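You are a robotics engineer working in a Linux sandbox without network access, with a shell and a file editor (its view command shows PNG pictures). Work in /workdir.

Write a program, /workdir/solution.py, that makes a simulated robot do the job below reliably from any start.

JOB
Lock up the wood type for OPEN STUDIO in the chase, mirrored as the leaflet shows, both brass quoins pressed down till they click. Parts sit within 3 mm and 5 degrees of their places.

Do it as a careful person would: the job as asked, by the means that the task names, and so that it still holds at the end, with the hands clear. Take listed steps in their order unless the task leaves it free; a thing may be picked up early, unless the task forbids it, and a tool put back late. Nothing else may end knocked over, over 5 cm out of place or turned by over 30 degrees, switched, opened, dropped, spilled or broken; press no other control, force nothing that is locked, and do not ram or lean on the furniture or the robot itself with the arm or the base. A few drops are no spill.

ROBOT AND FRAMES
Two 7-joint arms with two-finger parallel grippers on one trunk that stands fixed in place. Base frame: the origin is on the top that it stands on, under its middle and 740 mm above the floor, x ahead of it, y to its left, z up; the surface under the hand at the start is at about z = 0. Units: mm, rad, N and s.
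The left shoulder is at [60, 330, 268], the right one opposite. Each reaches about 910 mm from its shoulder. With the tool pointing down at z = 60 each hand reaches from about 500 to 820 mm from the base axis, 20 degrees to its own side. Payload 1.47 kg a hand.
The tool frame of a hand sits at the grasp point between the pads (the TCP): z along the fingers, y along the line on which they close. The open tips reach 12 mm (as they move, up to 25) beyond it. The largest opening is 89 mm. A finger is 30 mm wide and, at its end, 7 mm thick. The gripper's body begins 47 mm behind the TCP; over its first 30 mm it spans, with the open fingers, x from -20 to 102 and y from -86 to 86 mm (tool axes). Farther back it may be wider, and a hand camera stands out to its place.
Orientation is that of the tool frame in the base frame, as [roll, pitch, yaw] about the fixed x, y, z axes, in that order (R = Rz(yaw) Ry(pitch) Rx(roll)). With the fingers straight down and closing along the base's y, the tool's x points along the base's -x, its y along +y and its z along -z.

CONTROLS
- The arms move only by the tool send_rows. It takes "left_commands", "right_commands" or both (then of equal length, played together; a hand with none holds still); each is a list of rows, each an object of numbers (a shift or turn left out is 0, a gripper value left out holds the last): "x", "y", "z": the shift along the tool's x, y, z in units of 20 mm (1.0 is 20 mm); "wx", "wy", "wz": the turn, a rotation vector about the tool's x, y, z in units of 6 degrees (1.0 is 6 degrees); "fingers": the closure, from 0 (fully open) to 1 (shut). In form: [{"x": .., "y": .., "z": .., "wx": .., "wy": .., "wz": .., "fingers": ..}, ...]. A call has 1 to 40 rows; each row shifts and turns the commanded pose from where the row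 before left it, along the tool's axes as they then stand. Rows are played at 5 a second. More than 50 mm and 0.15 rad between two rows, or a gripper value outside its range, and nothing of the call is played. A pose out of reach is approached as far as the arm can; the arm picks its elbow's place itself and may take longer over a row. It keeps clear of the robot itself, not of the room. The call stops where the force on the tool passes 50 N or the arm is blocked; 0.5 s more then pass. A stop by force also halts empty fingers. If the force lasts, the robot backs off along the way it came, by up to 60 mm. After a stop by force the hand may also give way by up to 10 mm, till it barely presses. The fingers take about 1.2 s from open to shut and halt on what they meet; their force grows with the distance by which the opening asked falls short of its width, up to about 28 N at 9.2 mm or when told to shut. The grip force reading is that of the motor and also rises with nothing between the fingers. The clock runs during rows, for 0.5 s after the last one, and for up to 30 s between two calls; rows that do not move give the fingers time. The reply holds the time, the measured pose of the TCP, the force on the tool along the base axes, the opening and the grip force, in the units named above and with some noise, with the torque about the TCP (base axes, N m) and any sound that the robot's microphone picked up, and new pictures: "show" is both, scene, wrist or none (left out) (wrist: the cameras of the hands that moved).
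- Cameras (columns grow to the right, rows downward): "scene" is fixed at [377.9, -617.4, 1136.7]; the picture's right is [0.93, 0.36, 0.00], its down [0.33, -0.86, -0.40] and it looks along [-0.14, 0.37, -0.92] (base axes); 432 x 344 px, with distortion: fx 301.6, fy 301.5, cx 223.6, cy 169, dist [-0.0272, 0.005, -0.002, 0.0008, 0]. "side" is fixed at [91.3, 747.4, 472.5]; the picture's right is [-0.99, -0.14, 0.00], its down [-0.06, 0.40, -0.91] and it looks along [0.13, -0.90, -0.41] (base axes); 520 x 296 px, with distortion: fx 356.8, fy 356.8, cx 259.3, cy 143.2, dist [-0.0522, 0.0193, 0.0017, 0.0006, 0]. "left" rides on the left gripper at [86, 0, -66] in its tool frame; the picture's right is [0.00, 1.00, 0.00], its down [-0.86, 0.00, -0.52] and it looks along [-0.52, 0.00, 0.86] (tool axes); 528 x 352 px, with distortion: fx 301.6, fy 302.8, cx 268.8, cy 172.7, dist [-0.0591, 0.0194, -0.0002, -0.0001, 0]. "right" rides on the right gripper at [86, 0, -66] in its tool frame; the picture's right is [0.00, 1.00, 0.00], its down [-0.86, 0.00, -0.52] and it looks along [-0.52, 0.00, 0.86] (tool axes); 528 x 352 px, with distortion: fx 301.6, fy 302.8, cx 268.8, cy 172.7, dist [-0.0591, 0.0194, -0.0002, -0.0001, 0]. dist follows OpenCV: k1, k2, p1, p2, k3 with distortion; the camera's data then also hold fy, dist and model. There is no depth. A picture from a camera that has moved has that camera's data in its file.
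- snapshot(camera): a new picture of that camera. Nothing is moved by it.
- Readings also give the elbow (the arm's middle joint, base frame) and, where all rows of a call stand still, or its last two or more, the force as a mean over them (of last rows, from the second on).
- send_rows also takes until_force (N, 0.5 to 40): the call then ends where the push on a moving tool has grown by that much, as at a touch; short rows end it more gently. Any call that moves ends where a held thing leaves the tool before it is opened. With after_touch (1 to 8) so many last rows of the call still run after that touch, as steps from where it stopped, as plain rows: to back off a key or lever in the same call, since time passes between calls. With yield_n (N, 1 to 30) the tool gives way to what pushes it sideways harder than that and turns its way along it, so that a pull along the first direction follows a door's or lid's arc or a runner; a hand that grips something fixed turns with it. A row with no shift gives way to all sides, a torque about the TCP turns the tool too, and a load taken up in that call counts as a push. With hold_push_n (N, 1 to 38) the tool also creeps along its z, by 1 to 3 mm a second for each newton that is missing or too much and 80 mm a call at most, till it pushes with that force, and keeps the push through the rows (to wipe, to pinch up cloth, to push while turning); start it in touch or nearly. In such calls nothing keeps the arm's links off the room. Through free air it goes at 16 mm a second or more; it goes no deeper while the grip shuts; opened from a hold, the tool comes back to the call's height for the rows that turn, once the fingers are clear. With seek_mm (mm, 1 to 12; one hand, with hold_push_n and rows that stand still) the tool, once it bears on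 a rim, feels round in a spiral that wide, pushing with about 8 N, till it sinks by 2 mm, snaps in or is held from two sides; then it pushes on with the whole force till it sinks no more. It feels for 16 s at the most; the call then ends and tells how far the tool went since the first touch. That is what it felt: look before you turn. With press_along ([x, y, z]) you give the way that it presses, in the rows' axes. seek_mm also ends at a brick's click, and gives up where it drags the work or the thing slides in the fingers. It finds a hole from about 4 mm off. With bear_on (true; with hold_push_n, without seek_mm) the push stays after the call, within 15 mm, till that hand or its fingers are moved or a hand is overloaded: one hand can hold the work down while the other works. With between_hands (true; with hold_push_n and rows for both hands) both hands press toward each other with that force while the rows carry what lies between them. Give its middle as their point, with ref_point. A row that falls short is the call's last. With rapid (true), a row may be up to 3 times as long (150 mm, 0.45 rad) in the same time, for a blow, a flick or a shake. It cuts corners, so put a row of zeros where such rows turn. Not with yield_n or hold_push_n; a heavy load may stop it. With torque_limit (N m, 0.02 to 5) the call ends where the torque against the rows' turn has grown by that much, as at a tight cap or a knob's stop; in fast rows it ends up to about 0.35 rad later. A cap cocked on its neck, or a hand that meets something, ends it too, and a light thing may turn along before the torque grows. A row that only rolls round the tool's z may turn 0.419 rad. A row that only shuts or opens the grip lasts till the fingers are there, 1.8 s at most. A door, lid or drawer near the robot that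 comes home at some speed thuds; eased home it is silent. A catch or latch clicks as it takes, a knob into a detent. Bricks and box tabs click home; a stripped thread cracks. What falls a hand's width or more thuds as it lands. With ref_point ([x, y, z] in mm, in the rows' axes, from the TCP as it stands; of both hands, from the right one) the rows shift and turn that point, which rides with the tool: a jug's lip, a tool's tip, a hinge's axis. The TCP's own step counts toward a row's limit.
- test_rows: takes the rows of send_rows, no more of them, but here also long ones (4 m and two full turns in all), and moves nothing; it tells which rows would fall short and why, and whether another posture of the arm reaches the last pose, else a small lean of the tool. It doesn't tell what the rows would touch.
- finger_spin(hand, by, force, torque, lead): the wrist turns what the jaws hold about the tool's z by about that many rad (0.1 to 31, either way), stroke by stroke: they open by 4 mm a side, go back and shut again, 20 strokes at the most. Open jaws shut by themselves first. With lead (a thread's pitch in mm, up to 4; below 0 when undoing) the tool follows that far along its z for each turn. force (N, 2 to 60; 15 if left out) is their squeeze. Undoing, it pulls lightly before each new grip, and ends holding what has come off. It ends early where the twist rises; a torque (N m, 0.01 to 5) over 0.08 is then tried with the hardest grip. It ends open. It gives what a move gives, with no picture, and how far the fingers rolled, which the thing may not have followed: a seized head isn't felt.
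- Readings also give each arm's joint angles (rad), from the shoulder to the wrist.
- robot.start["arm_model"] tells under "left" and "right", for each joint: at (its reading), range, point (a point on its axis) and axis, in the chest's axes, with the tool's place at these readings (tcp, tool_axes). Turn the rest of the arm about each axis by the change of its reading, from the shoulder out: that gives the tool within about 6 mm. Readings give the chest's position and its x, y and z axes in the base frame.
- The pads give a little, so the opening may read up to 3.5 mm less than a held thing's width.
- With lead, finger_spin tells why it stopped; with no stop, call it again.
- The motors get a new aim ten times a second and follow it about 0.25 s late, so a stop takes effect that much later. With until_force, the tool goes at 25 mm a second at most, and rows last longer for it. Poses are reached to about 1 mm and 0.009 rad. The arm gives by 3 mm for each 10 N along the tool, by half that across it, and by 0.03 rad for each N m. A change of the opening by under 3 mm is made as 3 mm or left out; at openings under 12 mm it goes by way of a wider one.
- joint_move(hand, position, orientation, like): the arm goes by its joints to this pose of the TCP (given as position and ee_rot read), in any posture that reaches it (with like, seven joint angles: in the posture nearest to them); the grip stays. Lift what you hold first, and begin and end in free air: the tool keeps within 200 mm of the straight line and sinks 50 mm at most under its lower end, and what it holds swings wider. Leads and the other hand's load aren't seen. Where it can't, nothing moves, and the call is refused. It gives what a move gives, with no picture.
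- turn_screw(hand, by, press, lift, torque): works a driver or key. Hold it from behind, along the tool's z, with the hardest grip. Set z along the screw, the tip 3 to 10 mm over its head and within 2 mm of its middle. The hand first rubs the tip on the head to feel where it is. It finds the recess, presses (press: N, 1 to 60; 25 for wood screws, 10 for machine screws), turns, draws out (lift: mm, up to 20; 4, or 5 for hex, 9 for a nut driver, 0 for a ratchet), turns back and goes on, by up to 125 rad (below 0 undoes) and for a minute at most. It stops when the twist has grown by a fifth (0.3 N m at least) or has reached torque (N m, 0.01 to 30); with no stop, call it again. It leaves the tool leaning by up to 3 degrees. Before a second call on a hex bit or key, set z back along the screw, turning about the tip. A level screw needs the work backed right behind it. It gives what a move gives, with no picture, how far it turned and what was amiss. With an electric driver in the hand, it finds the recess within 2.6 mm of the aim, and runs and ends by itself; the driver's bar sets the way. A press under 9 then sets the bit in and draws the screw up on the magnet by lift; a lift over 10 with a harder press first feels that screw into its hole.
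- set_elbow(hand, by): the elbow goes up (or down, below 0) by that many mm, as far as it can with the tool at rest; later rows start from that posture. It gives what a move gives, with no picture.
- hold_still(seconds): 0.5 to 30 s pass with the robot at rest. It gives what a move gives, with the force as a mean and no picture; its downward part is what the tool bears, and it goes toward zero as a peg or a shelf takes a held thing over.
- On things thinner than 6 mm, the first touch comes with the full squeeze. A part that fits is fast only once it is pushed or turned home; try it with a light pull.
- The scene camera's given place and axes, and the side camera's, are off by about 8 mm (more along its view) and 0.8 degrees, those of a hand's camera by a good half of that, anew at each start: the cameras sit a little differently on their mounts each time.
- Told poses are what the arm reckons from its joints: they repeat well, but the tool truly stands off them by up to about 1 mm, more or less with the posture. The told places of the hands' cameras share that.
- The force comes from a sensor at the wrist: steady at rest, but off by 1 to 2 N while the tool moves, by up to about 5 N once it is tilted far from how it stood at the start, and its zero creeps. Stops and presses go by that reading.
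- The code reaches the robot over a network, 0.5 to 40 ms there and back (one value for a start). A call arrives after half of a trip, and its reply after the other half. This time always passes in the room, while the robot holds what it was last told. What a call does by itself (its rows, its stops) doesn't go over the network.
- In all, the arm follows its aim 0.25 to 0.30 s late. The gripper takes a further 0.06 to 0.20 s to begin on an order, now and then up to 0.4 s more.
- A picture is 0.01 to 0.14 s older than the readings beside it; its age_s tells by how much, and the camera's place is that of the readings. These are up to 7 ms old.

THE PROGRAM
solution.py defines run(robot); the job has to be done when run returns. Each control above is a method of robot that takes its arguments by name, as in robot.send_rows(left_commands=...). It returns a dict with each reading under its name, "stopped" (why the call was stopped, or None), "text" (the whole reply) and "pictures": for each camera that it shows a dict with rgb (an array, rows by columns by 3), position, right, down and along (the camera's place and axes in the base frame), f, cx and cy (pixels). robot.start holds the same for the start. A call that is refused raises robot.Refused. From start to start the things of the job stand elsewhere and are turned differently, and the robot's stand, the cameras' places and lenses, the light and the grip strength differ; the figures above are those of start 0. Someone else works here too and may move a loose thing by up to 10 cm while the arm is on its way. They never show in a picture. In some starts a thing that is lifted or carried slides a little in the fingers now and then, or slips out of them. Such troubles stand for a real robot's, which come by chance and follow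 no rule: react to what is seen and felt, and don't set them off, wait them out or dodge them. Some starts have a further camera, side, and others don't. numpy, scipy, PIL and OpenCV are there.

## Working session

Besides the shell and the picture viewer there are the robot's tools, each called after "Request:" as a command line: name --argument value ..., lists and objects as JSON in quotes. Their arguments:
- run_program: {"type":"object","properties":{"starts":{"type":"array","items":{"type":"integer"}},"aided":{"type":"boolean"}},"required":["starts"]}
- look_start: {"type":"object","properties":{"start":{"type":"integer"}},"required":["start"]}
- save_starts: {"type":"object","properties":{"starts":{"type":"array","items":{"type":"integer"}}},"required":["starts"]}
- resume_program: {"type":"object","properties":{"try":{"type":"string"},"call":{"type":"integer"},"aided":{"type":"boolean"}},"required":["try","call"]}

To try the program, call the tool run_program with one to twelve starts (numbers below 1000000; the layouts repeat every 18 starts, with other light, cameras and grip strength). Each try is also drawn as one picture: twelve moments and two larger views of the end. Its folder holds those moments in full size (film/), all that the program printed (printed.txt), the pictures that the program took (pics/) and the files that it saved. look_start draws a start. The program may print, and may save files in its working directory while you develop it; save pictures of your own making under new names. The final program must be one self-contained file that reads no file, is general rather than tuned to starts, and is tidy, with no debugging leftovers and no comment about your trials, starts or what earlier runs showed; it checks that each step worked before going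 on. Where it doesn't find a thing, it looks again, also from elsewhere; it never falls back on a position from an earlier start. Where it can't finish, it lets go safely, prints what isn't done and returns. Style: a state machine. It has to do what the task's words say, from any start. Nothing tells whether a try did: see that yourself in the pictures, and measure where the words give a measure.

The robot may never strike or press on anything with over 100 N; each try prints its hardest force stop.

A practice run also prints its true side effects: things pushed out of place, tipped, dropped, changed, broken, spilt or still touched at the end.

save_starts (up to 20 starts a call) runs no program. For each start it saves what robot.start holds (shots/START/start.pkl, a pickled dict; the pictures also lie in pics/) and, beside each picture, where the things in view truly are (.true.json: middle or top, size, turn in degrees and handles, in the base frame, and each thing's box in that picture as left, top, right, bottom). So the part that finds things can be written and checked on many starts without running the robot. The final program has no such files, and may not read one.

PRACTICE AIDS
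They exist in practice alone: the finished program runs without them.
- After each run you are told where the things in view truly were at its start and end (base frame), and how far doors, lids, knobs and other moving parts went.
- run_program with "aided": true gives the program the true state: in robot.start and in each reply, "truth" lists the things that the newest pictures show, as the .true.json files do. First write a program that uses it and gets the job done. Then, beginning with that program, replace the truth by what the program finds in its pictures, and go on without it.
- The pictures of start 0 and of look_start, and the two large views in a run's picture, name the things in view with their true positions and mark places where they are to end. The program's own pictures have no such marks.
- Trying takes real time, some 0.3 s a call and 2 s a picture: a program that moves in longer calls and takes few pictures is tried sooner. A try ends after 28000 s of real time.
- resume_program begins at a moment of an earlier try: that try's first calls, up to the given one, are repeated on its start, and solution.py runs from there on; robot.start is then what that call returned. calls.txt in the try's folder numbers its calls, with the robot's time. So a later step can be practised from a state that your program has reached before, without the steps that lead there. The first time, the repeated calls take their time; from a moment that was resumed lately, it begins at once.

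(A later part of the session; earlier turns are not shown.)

```bash
cd /workdir && cat runs/021_start29/out.txt | tail -60; cat src/h_job.py
```

```text
  short bar at [366.8 148.4   9. ] up [ 0. -0.  1.] score 0.81 left w18.0 o34.0 lean 0 rest False q [ 17. -21. -48. 147. -20.  49.  56.] -> PICK
#396 t=720 PICK short bar [left]
#400 t=727 SET_IN short bar [left]
  in hand short bar moved [-1.3 -0.1  1.8] turned [-0.2 -0.6  0.3] score 0.78 w 18.0
#405 t=735 PUSH_HOME short bar [left]
    #407 set_elbow left t=738.0 at [384.0, -96.8, 83.3] F [0.4, 0.5, 0.0] w 24.8   [  27.   26.   27.  111.  -14.   47. -118.]
    #412 send_rows left t=747.6 at [373.6, -91.2, 44.1] F [-1.0, 0.4, -0.2] w 88.8 stopped in row 16 (left hand): TOUCH  
  forme O(-0.8,0.0,0.3|0.81) long bar(0.0,0.0,0.2|0.66) short bar(-2.1,-0.8,0.4|0.78) off [-0.1 -0.   0. ]
#415 t=752 PUSH_HOME short bar [left]
    #420 send_rows left t=762.2 at [386.8, -132.8, 52.3] F [0.3, 1.5, 0.0] w 88.8 stopped in row 16 (left hand): TOUCH  
  forme O(-0.1,-0.2,0.2|0.83) long bar(0.0,0.0,0.2|0.66) short bar(0.0,0.0,0.5|0.76) off [-0.4 -0.1  0. ]
#422 t=766 INSPECT long quoin [left]
  forme star(0.0,0.0,0.0|0.84) O(0.0,0.0,0.9|0.83) P(-0.1,0.0,0.4|0.79) E(0.0,0.0,0.2|0.82) N(0.0,0.0,0.2|0.81) star(0.0,0.0,0.5|0.79) reglet(0.0,0.0,0.3|0.83) S(0.0,0.0,0.2|0.86) T(0.0,0.0,0.0|0.84) U(-0.0,-0.1,0.3|0.83) D(0.0,0.0,0.4|0.78) I(-0.0,-0.1,0.1|0.80) O(-0.2,-0.1,0.2|0.86) long bar(0.0,0.0,0.2|0.66) short bar(0.0,0.0,0.5|0.76) off [-0.5 -0.4  0. ]
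#424 t=768 APPROACH long quoin [left]
  long quoin at [449.8 120.6   7.7] up [-1. -0.  0.] score 0.85 left w56.0 o72.0 lean 30 rest True q [-34.  17.  -8. 113.  27.  72.  39.] -> PICK
#426 t=772 PICK long quoin [left]
#430 t=780 SET_ASIDE long quoin [left]
  in hand long quoin moved [-0.   0.2 -0.2] turned [-0.2 -1.5  0.1] score 0.87 w 56.0
    #434 send_rows left t=787.4 at [489.3, 91.0, 26.3] F [-0.2, 0.8, 0.4] w 56.0 stopped in row 13 (left hand): TOUCH  
#436 t=790 APPROACH long quoin [left]
  long quoin at [471.6  79.6  11. ] up [0. 0. 1.] score 0.87 left w15.400000000000004 o31.400000000000006 lean 0 rest False q [-23.   8.  -9. 122.   2.  50.  28.] -> PICK
#438 t=794 PICK long quoin [left]
#442 t=801 INSERT long quoin [left]
  in hand long quoin moved [ 0.  -0.1  0.2] turned [-0.1 -0.   0.4] score 0.86 w 16.0
    #446 send_rows left t=808.0 at [306.0, -186.9, 73.1] F [0.0, 0.5, 0.3] w 16.0 stopped in row 14 (left hand): TOUCH  
    #447 send_rows left t=809.5 at [306.0, -186.9, 73.1] F [0.1, 0.3, 0.4] w 16.0 stopped in row 5 (left hand): TOUCH  
    #450 send_rows left t=816.0 at [304.2, -188.5, 66.8] F [1.6, -0.9, -1.1] w 16.0 stopped in row 21 (left hand): TOUCH  
    #451 send_rows left t=817.5 at [304.4, -188.5, 65.5] F [1.7, -1.4, -2.6] w 16.0 stopped in row 5 (left hand): TOUCH  
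#453 t=820 PRESS long quoin [left]
    #456 send_rows left t=830.0 at [305.3, -187.8, 67.4] F [-0.1, 1.3, 1.7] w 0.0 stopped in row 37 (left hand): TOUCH {'heard': 'snap'} 
  forme long bar(0.0,0.0,0.2|0.66) short bar(0.0,0.0,0.5|0.76) long quoin(0.0,0.0,0.0|0.80) off [-0.8  0.1  0. ]
#457 t=831 INSPECT short quoin [left]
  forme star(0.0,0.0,0.0|0.84) O(-0.1,0.0,1.2|0.83) P(-0.5,0.0,0.3|0.81) E(-0.2,-0.0,0.1|0.85) N(-0.5,-0.0,0.4|0.83) star(-0.2,0.0,0.4|0.83) reglet(0.0,0.0,0.3|0.83) S(0.0,0.0,0.2|0.86) T(-0.2,-0.0,0.1|0.84) U(-0.2,-0.0,0.5|0.84) D(-0.2,-0.0,0.0|0.84) I(-0.0,-0.1,0.2|0.81) O(-0.8,-0.0,0.4|0.86) long bar(0.0,0.0,0.2|0.66) short bar(0.0,0.0,0.5|0.76) long quoin(0.0,0.0,0.0|0.80) off [-0.4  0.5  0. ]
#459 t=833 APPROACH short quoin [left]
    #462 joint_move left t=840.5 at [209.2, 700.9, 202.0] F [0.3, 0.4, 0.0] w 88.5   [-66. -12.  -2. 134.  -0.  58. -16.]
  short quoin at [ 400.8 -512.2    7.7] up [-1. -0. -0.] score 0.91 right w40.0 o56.0 lean 30 rest True q [-42.  15.   5. 115.  12.  78.  21.] -> CHOOSE
#464 t=845 APPROACH short quoin [right]
  short quoin at [ 400.7 -512.5    7.7] up [-1. -0. -0.] score 0.90 right w40.0 o56.0 lean 12 rest True q [-38.   1.   6. 132.   7.  58.  27.] -> PICK
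#466 t=848 PICK short quoin [right]
#470 t=855 SET_ASIDE short quoin [right]
  in hand short quoin moved [0.  0.  0.7] turned [ 0.1 -0.1 -0.2] score 0.87 w 40.0
    #474 send_rows right t=861.3 at [412.8, -434.0, 29.8] F [-0.2, -0.3, 1.1] w 40.0 stopped in row 14 (right hand): TOUCH  
#476 t=864 APPROACH short quoin [right]
  short quoin at [ 411.5 -430.4    7.7] up [-1.  0. -0.] score 0.87 left w40.0 o56.0 lean 30 rest True q [-52.  73. -46.  39.  62.  54. 143.] -> PICK
#480 t=875 PICK short quoin [left]
#484 t=883 SET_ASIDE short quoin [left]
  in hand short quoin moved [-0.  -0.   0.3] turned [-0.  -1.1  0. ] score 0.87 w 40.0
#490 t=895 APPROACH short quoin [left]
    #491 set_elbow left t=896.1 at [459.1, 31.8, 82.1] F [0.2, 0.5, -0.1] w 54.5   [   1.   51.   23.   84.   27.   91. -138.]
  short quoin at [440.7  18.4  11. ] up [0. 0. 1.] score 0.91 left w15.4 o31.4 lean 0 rest False q [-27.  10. -13. 120.   3.  50.  18.] -> PICK
#493 t=900 PICK short quoin [left]
#497 t=907 INSERT short quoin [left]
  in hand short quoin moved [0.  0.1 1.1] turned [ 0.  -0.3  0.2] score 0.81 w 16.0
#503 t=918 PRESS short quoin [left]
    #506 send_rows left t=927.5 at [388.2, -83.0, 67.5] F [-0.2, 0.8, 1.6] w 0.0 stopped in row 37 (left hand): TOUCH {'heard': 'snap'} 
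  forme short bar(0.0,0.0,0.5|0.76) long quoin(0.0,0.0,0.0|0.80) short quoin(0.0,0.0,0.0|0.80) off [ 0.2 -0.3  0. ]
#507 t=929 INSPECT short quoin [left]
  forme star(0.0,0.0,0.0|0.82) O(0.0,0.0,0.3|0.83) P(-0.1,-0.0,0.0|0.79) E(0.0,0.0,0.1|0.83) N(0.0,0.0,0.5|0.80) star(0.0,0.0,0.1|0.82) reglet(0.0,0.0,0.3|0.83) S(0.0,0.0,0.5|0.86) T(0.0,-0.1,0.1|0.84) U(0.0,-0.2,0.2|0.85) D(-0.0,-0.1,0.1|0.82) I(-0.0,-0.1,0.1|0.80) O(-0.1,-0.1,0.1|0.87) long bar(0.0,0.0,0.2|0.66) short bar(0.0,0.0,0.5|0.76) long quoin(0.0,0.0,0.0|0.80) short quoin(0.0,0.0,0.0|0.80) off [-0.6 -0.6  0. ]
#509 t=930 FINISH short quoin [left]
    #512 joint_move left t=939.6 at [211.5, 701.0, 196.5] F [0.3, 0.2, 0.2] w 88.8   [-67. -11.  -0. 134.  -0.  57.  81.]
# ------------------------------------------------------------------------------------ the job

class State(Enum):
    LOCATE, CALIBRATE, CHOOSE, SEARCH, APPROACH, PICK, SET_ASIDE, HAND_OVER, SET_IN, PUSH_HOME, \
        INSERT, PRESS, INSPECT, RECOVER, GIVE_UP, FINISH, DONE = range(17)


SNUG, TOLERANCE, TURN_TOLERANCE, PRESS_FORCE = 1.3, 3.0, 5.0, 36.0
TRIES_PER_PART, PUSHES_PER_PART, PRESSES, SEARCH_LOOKS, MOST_TROUBLES = 14, 7, 3, 60, 60


class Job:
    """The state machine: each state is the method of its name and returns the next state."""

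    def __init__(self, robot):
        self.robot = robot
        self.hands = [Hand(robot, 'left'), Hand(robot, 'right')]
        self.bench = Bench(self.hands)
        self.planner = Planner(self.bench, self.hands)
        self.hand = self.hands[0]       # the one at work
        self.slot = self.part = self.grasp = None
        self.calibrated = self.inspected = False
        self.looks = self.bumps = self.troubles = 0
        self.visited = []

    def run(self):
        state = State.LOCATE
        while state is not State.DONE:
            try:
                state = getattr(self, state.name.lower())()
            except (Trouble, self.robot.Refused) as trouble:
                print(f'{state.name}: {trouble}')
                self.troubles += 1
                if state in (State.GIVE_UP, State.FINISH):
                    state = State(state.value + 1)
                else:
                    state = State.RECOVER if self.troubles < MOST_TROUBLES else State.GIVE_UP

    # -------------------------------------------------------------------------------- moving about

    def rise(self, hand):
        """Lifts the hand and its load straight up out of whatever it is among."""
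        points = hand_points(round(hand.width), False)
        if hand.load:
            points = np.r_[points, hand.load.box.corners()]
        lack = TRAVEL_FLOOR + 12 - apply(hand.target, points)[:, 2].min()
        if lack > 3:
            first = moved(hand.target, min(lack, 8) * Z)
            if not hand.follow(line(hand.target, first, 4) + line(first, moved(hand.target, lack * Z), 15)):
                raise Trouble(f'the {hand.name} hand could not rise: {hand.reply["stopped"]}')

    def travel(self, hand, goal, then=None, opening=OPEN, **options):
        """Takes the hand through free air to the goal, if it can go on from there to the pose `then`."""
        self.rise(hand)
        hand.lift_elbow()
        path = self.planner.route(hand, goal)
        if path is None or not hand.would_reach(path + ([] if then is None else line(goal, then, ROW_SHIFT))):
            self.planner.barred.append((hand, goal if then is None else then))
            raise Trouble(f'the {hand.name} hand finds no way to {np.round(goal[:3, 3])}')
        rest = max('show' in options, int(abs(opening - hand.width) / 14) - len(path) if hand.load is None else 0)
        if not hand.follow(path + [goal] * rest, None if hand.load else opening, **options):
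            raise Trouble(f'the {hand.name} hand stopped on its way: {hand.reply["stopped"] or "out of reach"}')

    def park(self, hand):
        if not hand.parked:
            bearing = 68 * hand.side
            spot = hand.shoulder * (1, 1, 0) + 400 * direction(bearing) + 200 * Z
            wind = np.clip(hand.joints[6], -120, 120)
            self.travel(hand, shift(*spot) @ pointing(bearing + 180 - wind))
            hand.straighten()
            hand.parked = True

    def use(self, hand):
        """Makes this hand the one at work, with the other out of its way."""
        self.park(self.planner.other(hand))
        self.hand = hand
        return hand

    def look(self, hand, pose, focus=None):
        self.travel(self.use(hand), pose, show='wrist')
        return self.see(hand, focus)

    def look_at(self, point, focus=None):
        plan = self.planner.viewpoint(point, (140, 200), unlike=[self.hand.pose] * bool(focus))
        if plan:
            self.look(*plan, focus)

    def see(self, hand, focus=None):
        """Takes a picture and learns from it what it can."""
        view = hand.picture()
        if self.calibrated:
            if hand.load:
                self.measure_load(hand, view)
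                view.screens.append(Box(hand.pose @ hand.load.pose, hand.load.box.half + 1))
            self.bench.align(hand, view)
            self.bench.observe(view, focus)
        return view

    def measure_load(self, hand, view):
        """Finds how the held part sits between the fingers."""
        fit = match_held(view, hand.pose, hand.load, [part.body for part in self.bench.parts()])
        hand.load = fit if fit.score > 0.8 * UNLIKE else Part(fit.kind, hand.load.pose)

    def examine(self, slot):
        """Looks at a slot's part from above and tells whether it could be made out."""
        plan = self.planner.viewpoint(slot.part.middle, (120, 160), unlike=[self.hand.pose])
        return plan is not None and self.bench.check_forme(self.look(*plan), slot)

    def holds(self, hand):
        return hand.load is not None and abs(hand.width + 1.5 - hand.load.kind.extent(hand.load.pose)[1]) < 5

    def let_go(self, hand, wider):
        """Opens the jaws and returns the part where it was left."""
        load, hand.load = hand.load, None
        hand.grip(min(OPEN, load.kind.extent(load.pose)[1] + wider))
        return Part(load.kind, hand.pose @ load.pose, SURE, 1.0)

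    # -------------------------------------------------------------------------------- states

    def locate(self):
        """Finds the chase and the leaflet, from other places if the first pictures don't show them."""
        bench, pictures = self.bench, self.robot.start['pictures']
        views = [hand.view_of(pictures[hand.name]) for hand in self.hands]
        fixed = [View(picture) for name, picture in pictures.items() if name in ('scene', 'side')]
        elsewhere = [(hand, shift(x, hand.side * y, 340) @ pointing(-hand.side * yaw))
                     for x, y, yaw in ((360, 150, -15), (380, 420, 45), (300, 0, 0)) for hand in self.hands]
        while True:
            bench.chase = find_chase(views + fixed)
            bench.leaflet = None if bench.chase is None else find_leaflet(views, bench.chase)
            if bench.leaflet is not None:
                return State.CALIBRATE
            if not elsewhere:
                return State.GIVE_UP
            for hand in self.hands:
                hand.move(moved(hand.target, max(0, 340 - hand.target[2, 3]) * Z))
            views.append(self.look(*elsewhere.pop(0)))
            fixed = [View(self.robot.snapshot(camera='scene')['pictures']['scene'])]

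    def calibrate(self):
        """Learns where each hand's camera truly sits by looking at the chase from several sides."""
        bench, views = self.bench, []
        middle = apply(bench.chase, CHASE_MIDDLE)
        far, near = sorted(self.hands, key=lambda hand: -np.linalg.norm(hand.shoulder - middle))
        self.park(near)
        for hand in far, near:
            self.use(hand).straighten()
            shots, result = [], None
            while result is None:
                plan = self.planner.viewpoint(middle, (170, 140), [hand], [tool for _, tool in shots])
                if plan is None or len(shots) > 7:
                    raise Trouble(f'the {hand.name} camera does not make out the chase')
                shots.append((self.look(*plan), hand.told))
                result = calibrate(shots, bench.chase) if len(shots) > 3 else None
            hand.mount, chase = result
            if hand is far:
                bench.chase = chase
            hand.offset = apply(bench.chase, CHASE_MIDDLE) - apply(chase, CHASE_MIDDLE)
            for view, tool in shots:
                view.pose = moved(tool, hand.offset) @ hand.mount
                views.append(view)
        views_at_start = [Hand(self.robot, hand.name).view_of(self.robot.start['pictures'][hand.name]) for hand in self.hands]
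        for hand, view in zip(self.hands, views_at_start):
            view.pose = view.pose @ inverse(CAMERA) @ hand.mount
        bench.leaflet = fit_pose(views + views_at_start, SHEET_EDGES, bench.leaflet, FLAT, (8, 5, 3, 2))[0]
        for view in views_at_start + views:
            bench.observe(view)
        self.calibrated = True
        return State.CHOOSE

    def choose(self):
        """Takes up the first step of the leaflet that is not yet done."""
        bench = self.bench
        for slot in bench.slots:
            self.slot = slot
            found = [part for part in bench.loose if part.kind is slot.kind]
            for part in found:
                if slot.part is None and bench.within_a_push(slot, part):
                    bench.fill(slot, part)
            if slot.part is None:
                if slot.is_quoin and not self.inspected:
                    return State.INSPECT
                if not found:
                    return State.SEARCH
                self.part = min(found, key=lambda part: distance(part.pose, self.hand.pose))
                slot.tries, self.looks, self.visited = slot.tries + 1, 0, []
< truncated lines 246-287 >
...lf.slot, part)
        if grasp is None:
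            self.look_at(part.middle, part)
            raise Trouble(f'no way to take the {part.kind.name}')
        before, tool = part.pose, part.pose @ grasp.pose
        hand = self.use(grasp.hand)
        self.travel(hand, moved(tool, LOOK_HEIGHT * Z), tool, show='wrist')
        self.see(hand, focus=part)
        if part not in self.bench.loose or part.kind is not self.slot.kind:
            return State.CHOOSE
        part.pose = part.kind.nearest_alike(part.pose, before)
        if distance(part.pose, before) > 10 or angle_between(part.pose, before) > 10 \
                or self.planner.judge_grasp(grasp, part) is None:
            return State.CHOOSE
        return State.PICK

    def pick(self):
        hand, part, grasp = self.hand, self.part, self.grasp
        tool = part.pose @ grasp.pose
        above = moved(tool, max(25.0, part.box.bounds()[1][2] - part.box.bounds()[0][2]) * Z)
        if not hand.follow(line(hand.target, above, 20) + [above] * 2, grasp.opening) or hand.feel(tool, -Z, 6) > 2:
            part.grain = 2.0
            raise Trouble(f'the fingers met something above the {part.kind.name}')
        hand.grip(0)
        hand.load = Part(part.kind, inverse(grasp.pose))
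        if not self.holds(hand):
            hand.load, part.grain = None, 2.0
            hand.grip(grasp.opening)
            raise Trouble(f'the jaws did not close on the {part.kind.name}')
        self.bench.loose.remove(part)
        self.bumps = 0
        self.rise(hand)
        if grasp.to_hand_over:
            return State.HAND_OVER
        if grasp.rest is not None:
            return State.SET_ASIDE
        return State.INSERT if self.slot.is_quoin else State.SET_IN

    def set_aside(self):
        """Leaves the held part on a free patch of table, turned over if the grasp was chosen for that."""
        hand, planner = self.hand, self.planner
        kind, present = hand.load.kind, levelled(hand.pose @ hand.load.pose)
        wanted = [] if self.grasp.rest is None else [[self.grasp.rest]]
        for slot, rests in itertools.product((self.slot, None), wanted + [[present], kind.rests]):
            goal = planner.spot(hand, hand.load, rests, hand.pose, slot)
            if goal is not None:
                break
        else:
            raise Trouble(f'no room to put the {kind.name} down')
        tool = goal @ inverse(hand.load.pose)
        self.travel(hand, moved(tool, (TRAVEL_FLOOR + 14) * Z), tool, show='wrist')
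        self.see(hand)
        tool = goal @ inverse(hand.load.pose)
        if planner.room(hand, tool, hand.width) < -1.5 or \
                clearance(kind.box.placed(goal).surface(6), self.bench.obstacles()[1:]) < 8:
            raise Trouble(f'the {kind.name} cannot go down there')
        hand.move(moved(tool, 26 * Z), 15)
        if hand.feel(tool, -Z, 3.5, beyond=1.5, slow=4) > 4 and self.bumps < 2 or not self.holds(hand):
            self.bumps += 1
            self.planner.barred.append((hand, tool))
            raise Trouble(f'the {kind.name} met something on its way down')
        part = self.let_go(hand, 14)
        part.pose = shift(*part.middle[:2], goal[2, 3]) @ frame(goal[:3, :3])
        self.bench.loose.append(part)
        self.bench.fallen.add(kind)
        self.rise(hand)
        return State.CHOOSE

    def hand_over(self):
        """Stands the reglet on edge by passing it to the other hand, each hand leaning half of the way."""
        giver, planner = self.hand, self.planner
        taker = planner.other(giver)
        plan = planner.meeting(giver, self.slot)
        if plan is None:
            raise Trouble('the hands find no place to meet')
        pose, grasp = plan
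        give = pose @ inverse(giver.load.pose)
        self.travel(giver, give, show='wrist')
        self.see(giver)
        pose = giver.pose @ giver.load.pose
        try:
            self.travel(taker, pose @ grasp.pose @ shift(z=-60), pose @ grasp.pose, show='wrist')
        except Trouble:
            planner.barred.append((giver, give))
            raise
        fit = match([taker.picture()], REGLET, pose, np.array([3, 3, 3, 0.02, 0.02, 0.02]), (6, 4, 3, 2, 1.5, 1),
                    planner.body_of(giver, giver.pose, giver.width + 2))
        giver.read(taker.reply)
        if fit.score < UNLIKE or not self.holds(giver):
            raise Trouble('the reglet is not where the other hand should hold it')
        tool = fit.pose @ grasp.pose
        taker.move(tool @ shift(z=-25), 8, opening=grasp.width + 24)
        if taker.feel(tool, tool[:3, 2], 6) > 2.5:
            raise Trouble('the hands touched as they met')
        taker.grip(0)
        taker.load = Part(REGLET, inverse(grasp.pose))
        if not self.holds(taker):
            taker.load = None
            taker.grip(grasp.width + 24)
            raise Trouble('the reglet was not taken over')
        self.let_go(giver, 24)
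        self.hand, self.grasp = taker, grasp
        giver.move(giver.target @ shift(z=-70), 20)
        self.use(taker)
        return State.SET_IN

    def set_in(self):
        """Lets the held part go near its slot, slid up against its neighbour."""
        hand, slot, bench = self.hand, self.slot, self.bench
        goal = self.planner.set_down(hand, slot)
        if goal is not None:
            tool = goal @ inverse(hand.load.pose)
            self.travel(hand, moved(tool, (bench.place_of(slot)[2, 3] + 38 - goal[2, 3]) * Z), tool, show='wrist')
            bench.check_forme(self.see(hand))
            goal = self.planner.set_down(hand, slot)
        if goal is None or hand.load.score < UNLIKE and slot.tries < 3:
            raise Trouble(f'the {slot.kind.name} cannot go in as it is held')
        tool = goal @ inverse(hand.load.pose)
        if distance(tool, hand.pose) > 55:
            return State.SET_IN
        hand.move(moved(tool, (bench.place_of(slot)[2, 3] + 27 - goal[2, 3]) * Z), 10)
        if hand.feel(tool, -Z, 5, slow=3, step=1) > 2.5 or not self.holds(hand):
            raise Trouble(f'the {slot.kind.name} met something on its way down')
        along = bench.outward(slot.along)
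        if slot.kind.stuff == 'wood':
            way = (bench.place_of(slot) - goal)[:3, 3] @ along
            hand.feel(moved(hand.target, way * along), along, 2.5, beyond=4, slow=way + 4)
        part = self.let_go(hand, RELEASE)
        part.pose = shift(*part.middle[:2], bench.place_of(slot)[2, 3]) @ frame(goal[:3, :3])
        bench.fill(slot, part)
        if slot.kind.stuff == 'wood':
            hand.follow([moved(hand.target, -2.5 * along)] * 2)
        return State.PUSH_HOME

    def way_home(self, slot):
        """The direction (chase axes) in which the slot's part has yet to be pushed, or None."""
        offset, angle = self.bench.error(slot)
        ways = [way for way in (slot.toward, slot.along) if -offset @ way > SNUG + 0.2 * slot.pushes]
        ways = [*slot.owed, *ways] + ([slot.toward] if angle > 2.5 else [])
        return ways[0] if ways and slot.pushes < PUSHES_PER_PART else None

    def push_home(self):
        """Pushes the part with one fingertip till it bears on its neighbour, and looks how it stands."""
        slot, bench = self.slot, self.bench
        inward = self.way_home(slot)
        way, travel = bench.outward(inward), max(0.0, -bench.error(slot)[0] @ inward)
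        slot.pushes, self.inspected = slot.pushes + 1, False
        pushed = slot.part
        for later in bench.slots[bench.slots.index(slot) + 1:]:
            behind = pushed.middle - way * (abs(way @ pushed.kind.extent(pushed.pose)) / 2 + 6)
            if later.part and later.part.box.gap(behind) < 1:
                pushed = later.part
        plan = self.planner.rake(pushed, way, travel)
        if plan is None:
            slot.owed = slot.owed[1:]
            self.examine(slot)
            raise Trouble(f'no room to push the {slot.kind.name} home')
        hand, opening, tool = plan
        top = TRAVEL_FLOOR + 12 - apply(tool, hand_points(round(opening), False))[:, 2].min()
        self.travel(self.use(hand), moved(tool, top * Z), tool, opening)
        hand.move(moved(tool, (top - 11) * Z), 6)
        if hand.feel(tool, -Z, 5) > 2:
            pushed.pose = moved(pushed.pose, -2 * way)
            self.examine(slot)
            raise Trouble(f'the finger met something behind the {slot.kind.name}')
        stroke = RAKE_GAP + travel
        short = hand.feel(moved(tool, stroke * way), way, 4, beyond=4.5, slow=9, step=0.6)
        felt_home = -4 < short < 1.5 and not slot.kind.glyph
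        pushed.pose = moved(pushed.pose, np.clip(travel - short, 0, travel) * way)
        if felt_home or slot.kind.glyph or slot.pushes > 3:
            slot.owed = slot.owed[1:]
        clear = moved(hand.target, Z - min(6, stroke - short) * way)
        lifted = moved(clear, 25 * Z)
        end = moved(lifted, 75 * Z + (slot.part.middle - lifted[:3, 3]) * (1, 1, 0))
        hand.follow(line(hand.target, clear, 2.5) + [clear] + line(clear, lifted, 13))
        self.rise(hand)
        hand.follow(line(hand.target, end, 25) + [end] * 3, OPEN, show='wrist')
        if not (bench.check_forme(self.see(hand), slot) or felt_home or self.examine(slot) or self.examine(slot)):
            bench.drop(slot.part)
            raise Trouble(f'the {slot.kind.name} does not stand where it was pushed')
        return State.CHOOSE

    def insert(self):
        """Lowers the quoin between its lugs, trying a little to either side where it catches."""
        hand, slot, bench = self.hand, self.slot, self.bench
        place = slot.kind.nearest_alike(bench.place_of(slot), self.grasp_goal())
        tool = place @ inverse(hand.load.pose)
        self.travel(hand, moved(tool, 38 * Z), moved(tool, 5 * Z), show='wrist')
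        self.see(hand)
        tool = place @ inverse(hand.load.pose)
        tips = apply(tool, hand_points(round(hand.width), True))[:, 2].min() - STONE_HEIGHT
        lift = max(1.0, LONG_BAR.size[2] + 1.5 - tips)
        if lift > 10 or tool[2, 2] > -0.97 or hand.load.score < UNLIKE and slot.tries < 4:
            raise Trouble(f'the {slot.kind.name} cannot go in as it is held')
        for along, toward in itertools.product((0, 1, -1, 2, -2), (0, -1.3)):
            there = moved(tool, bench.outward(along * slot.along + toward * slot.toward))
            hand.move(moved(there, 21 * Z), 8)
            depth = lift + hand.feel(moved(there, lift * Z), -Z, 4, slow=21, step=0.8)
            if not self.holds(hand):
                raise Trouble(f'the {slot.kind.name} left the fingers')
            if depth < WALL_HEIGHT - 3:
                bench.fill(slot, self.let_go(hand, RELEASE))
                self.rise(hand)
                return State.PRESS
            hand.move(moved(hand.target, (21 - depth) * Z), 5)
        bar = bench.slots[bench.slots.index(slot) - 2]
        bar.owed, bar.pushes = (bar.toward,), 0
        raise Trouble(f'the {slot.kind.name} does not go between its lugs')

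    def grasp_goal(self):
        """Of the two ways round that the held part fits its slot, the easier one for the arm."""
        hand, place = self.hand, self.bench.place_of(self.slot)
        options = [place @ same for same in self.slot.kind.alike]
        return options[int(np.argmin(self.planner.effort(hand, [pose @ inverse(hand.load.pose) for pose in options])))]

    def press(self):
        """Presses the quoin down with the shut fingertips till it clicks."""
        hand, slot, bench = self.hand, self.slot, self.bench
        place, toward = bench.place_of(slot), bench.outward(slot.toward)
        tools = [tool_at(place[:3, 3] + slot.kind.size[2] / 2 * Z, side * toward, -Z, 2) for side in (1, -1)]
        tool = tools[int(np.argmin(self.planner.effort(hand, tools)))]
        slot.pushes, self.inspected = slot.pushes + 1, False
        if distance(hand.target, tool) > 45:
            self.travel(hand, moved(tool, 25 * Z), tool)
        hand.grip(0)
        hand.move(moved(tool, 16 * Z), 6)
        hand.follow(line(hand.target, moved(tool, -17 * Z), 0.9), until_force=PRESS_FORCE)
        proud, slot.locked = (hand.pose - tool)[2, 3], 'snap' in hand.reply.get('heard', '')
        slot.part.pose = moved(slot.kind.nearest_alike(place, slot.part.pose), (not slot.locked) * proud * Z)
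        hand.move(moved(tool, 30 * Z), 10)
        if proud > 3 and not slot.locked and slot.pushes > 1:
            bench.loose.append(slot.part)
            slot.part = None
            raise Trouble(f'the {slot.kind.name} does not go down')
        return State.CHOOSE

    def inspect(self):
        """Looks the whole forme over."""
        plan = self.planner.viewpoint(apply(self.bench.chase, CHASE_MIDDLE), (150, 190))
        self.inspected = True
        if plan:
            self.bench.check_forme(self.look(*plan))
        return State.CHOOSE

    def recover(self):
        """Gets the hands clear after a mishap and takes note of a part that has left them."""
        for hand in self.hands:
            hand.follow([hand.target])
            if hand.load and not self.holds(hand):
                self.bench.drop(Part(hand.load.kind, hand.pose @ hand.load.pose))
                hand.load = None
        holder = next((hand for hand in self.hands if hand.load), None)
        for hand in self.hands:
            if holder and hand is not holder and not hand.parked:
                hand.move(hand.target @ shift(z=-50), 20)
            self.rise(hand)
        if not self.calibrated:
            return State.LOCATE if self.bench.leaflet is None else State.CALIBRATE
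        if holder:
            self.use(holder)
            self.grasp.rest = None
            return State.SET_ASIDE
        return State.CHOOSE

    def give_up(self):
        """Puts down whatever is held: on a free patch of table, or else straight below."""
        for hand in self.hands:
            try:
                if hand.load:
                    self.hand = hand
                    self.set_aside()
            except (Trouble, self.robot.Refused):
                if hand.load:
                    hand.feel(moved(hand.target, -hand.target[2, 3] * Z), -Z, 4)
                    self.let_go(hand, 14)
                self.rise(hand)
        return State.FINISH

    def finish(self):
        for slot in self.bench.slots:
            if slot.part is None:
                print(f'not done: the {slot.kind.name} is not in the chase')
                continue
            offset, angle = self.bench.error(slot)
            if np.linalg.norm(offset) > TOLERANCE or angle > TURN_TOLERANCE:
                print(f'not done: the {slot.kind.name} is {np.linalg.norm(offset):.1f} mm and {angle:.0f} degrees off')
            if slot.is_quoin and not slot.locked:
                print(f'not done: the {slot.kind.name} has not clicked')
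        self.park(self.hand)
        return State.DONE


def run(robot):
    Job(robot).run()
```

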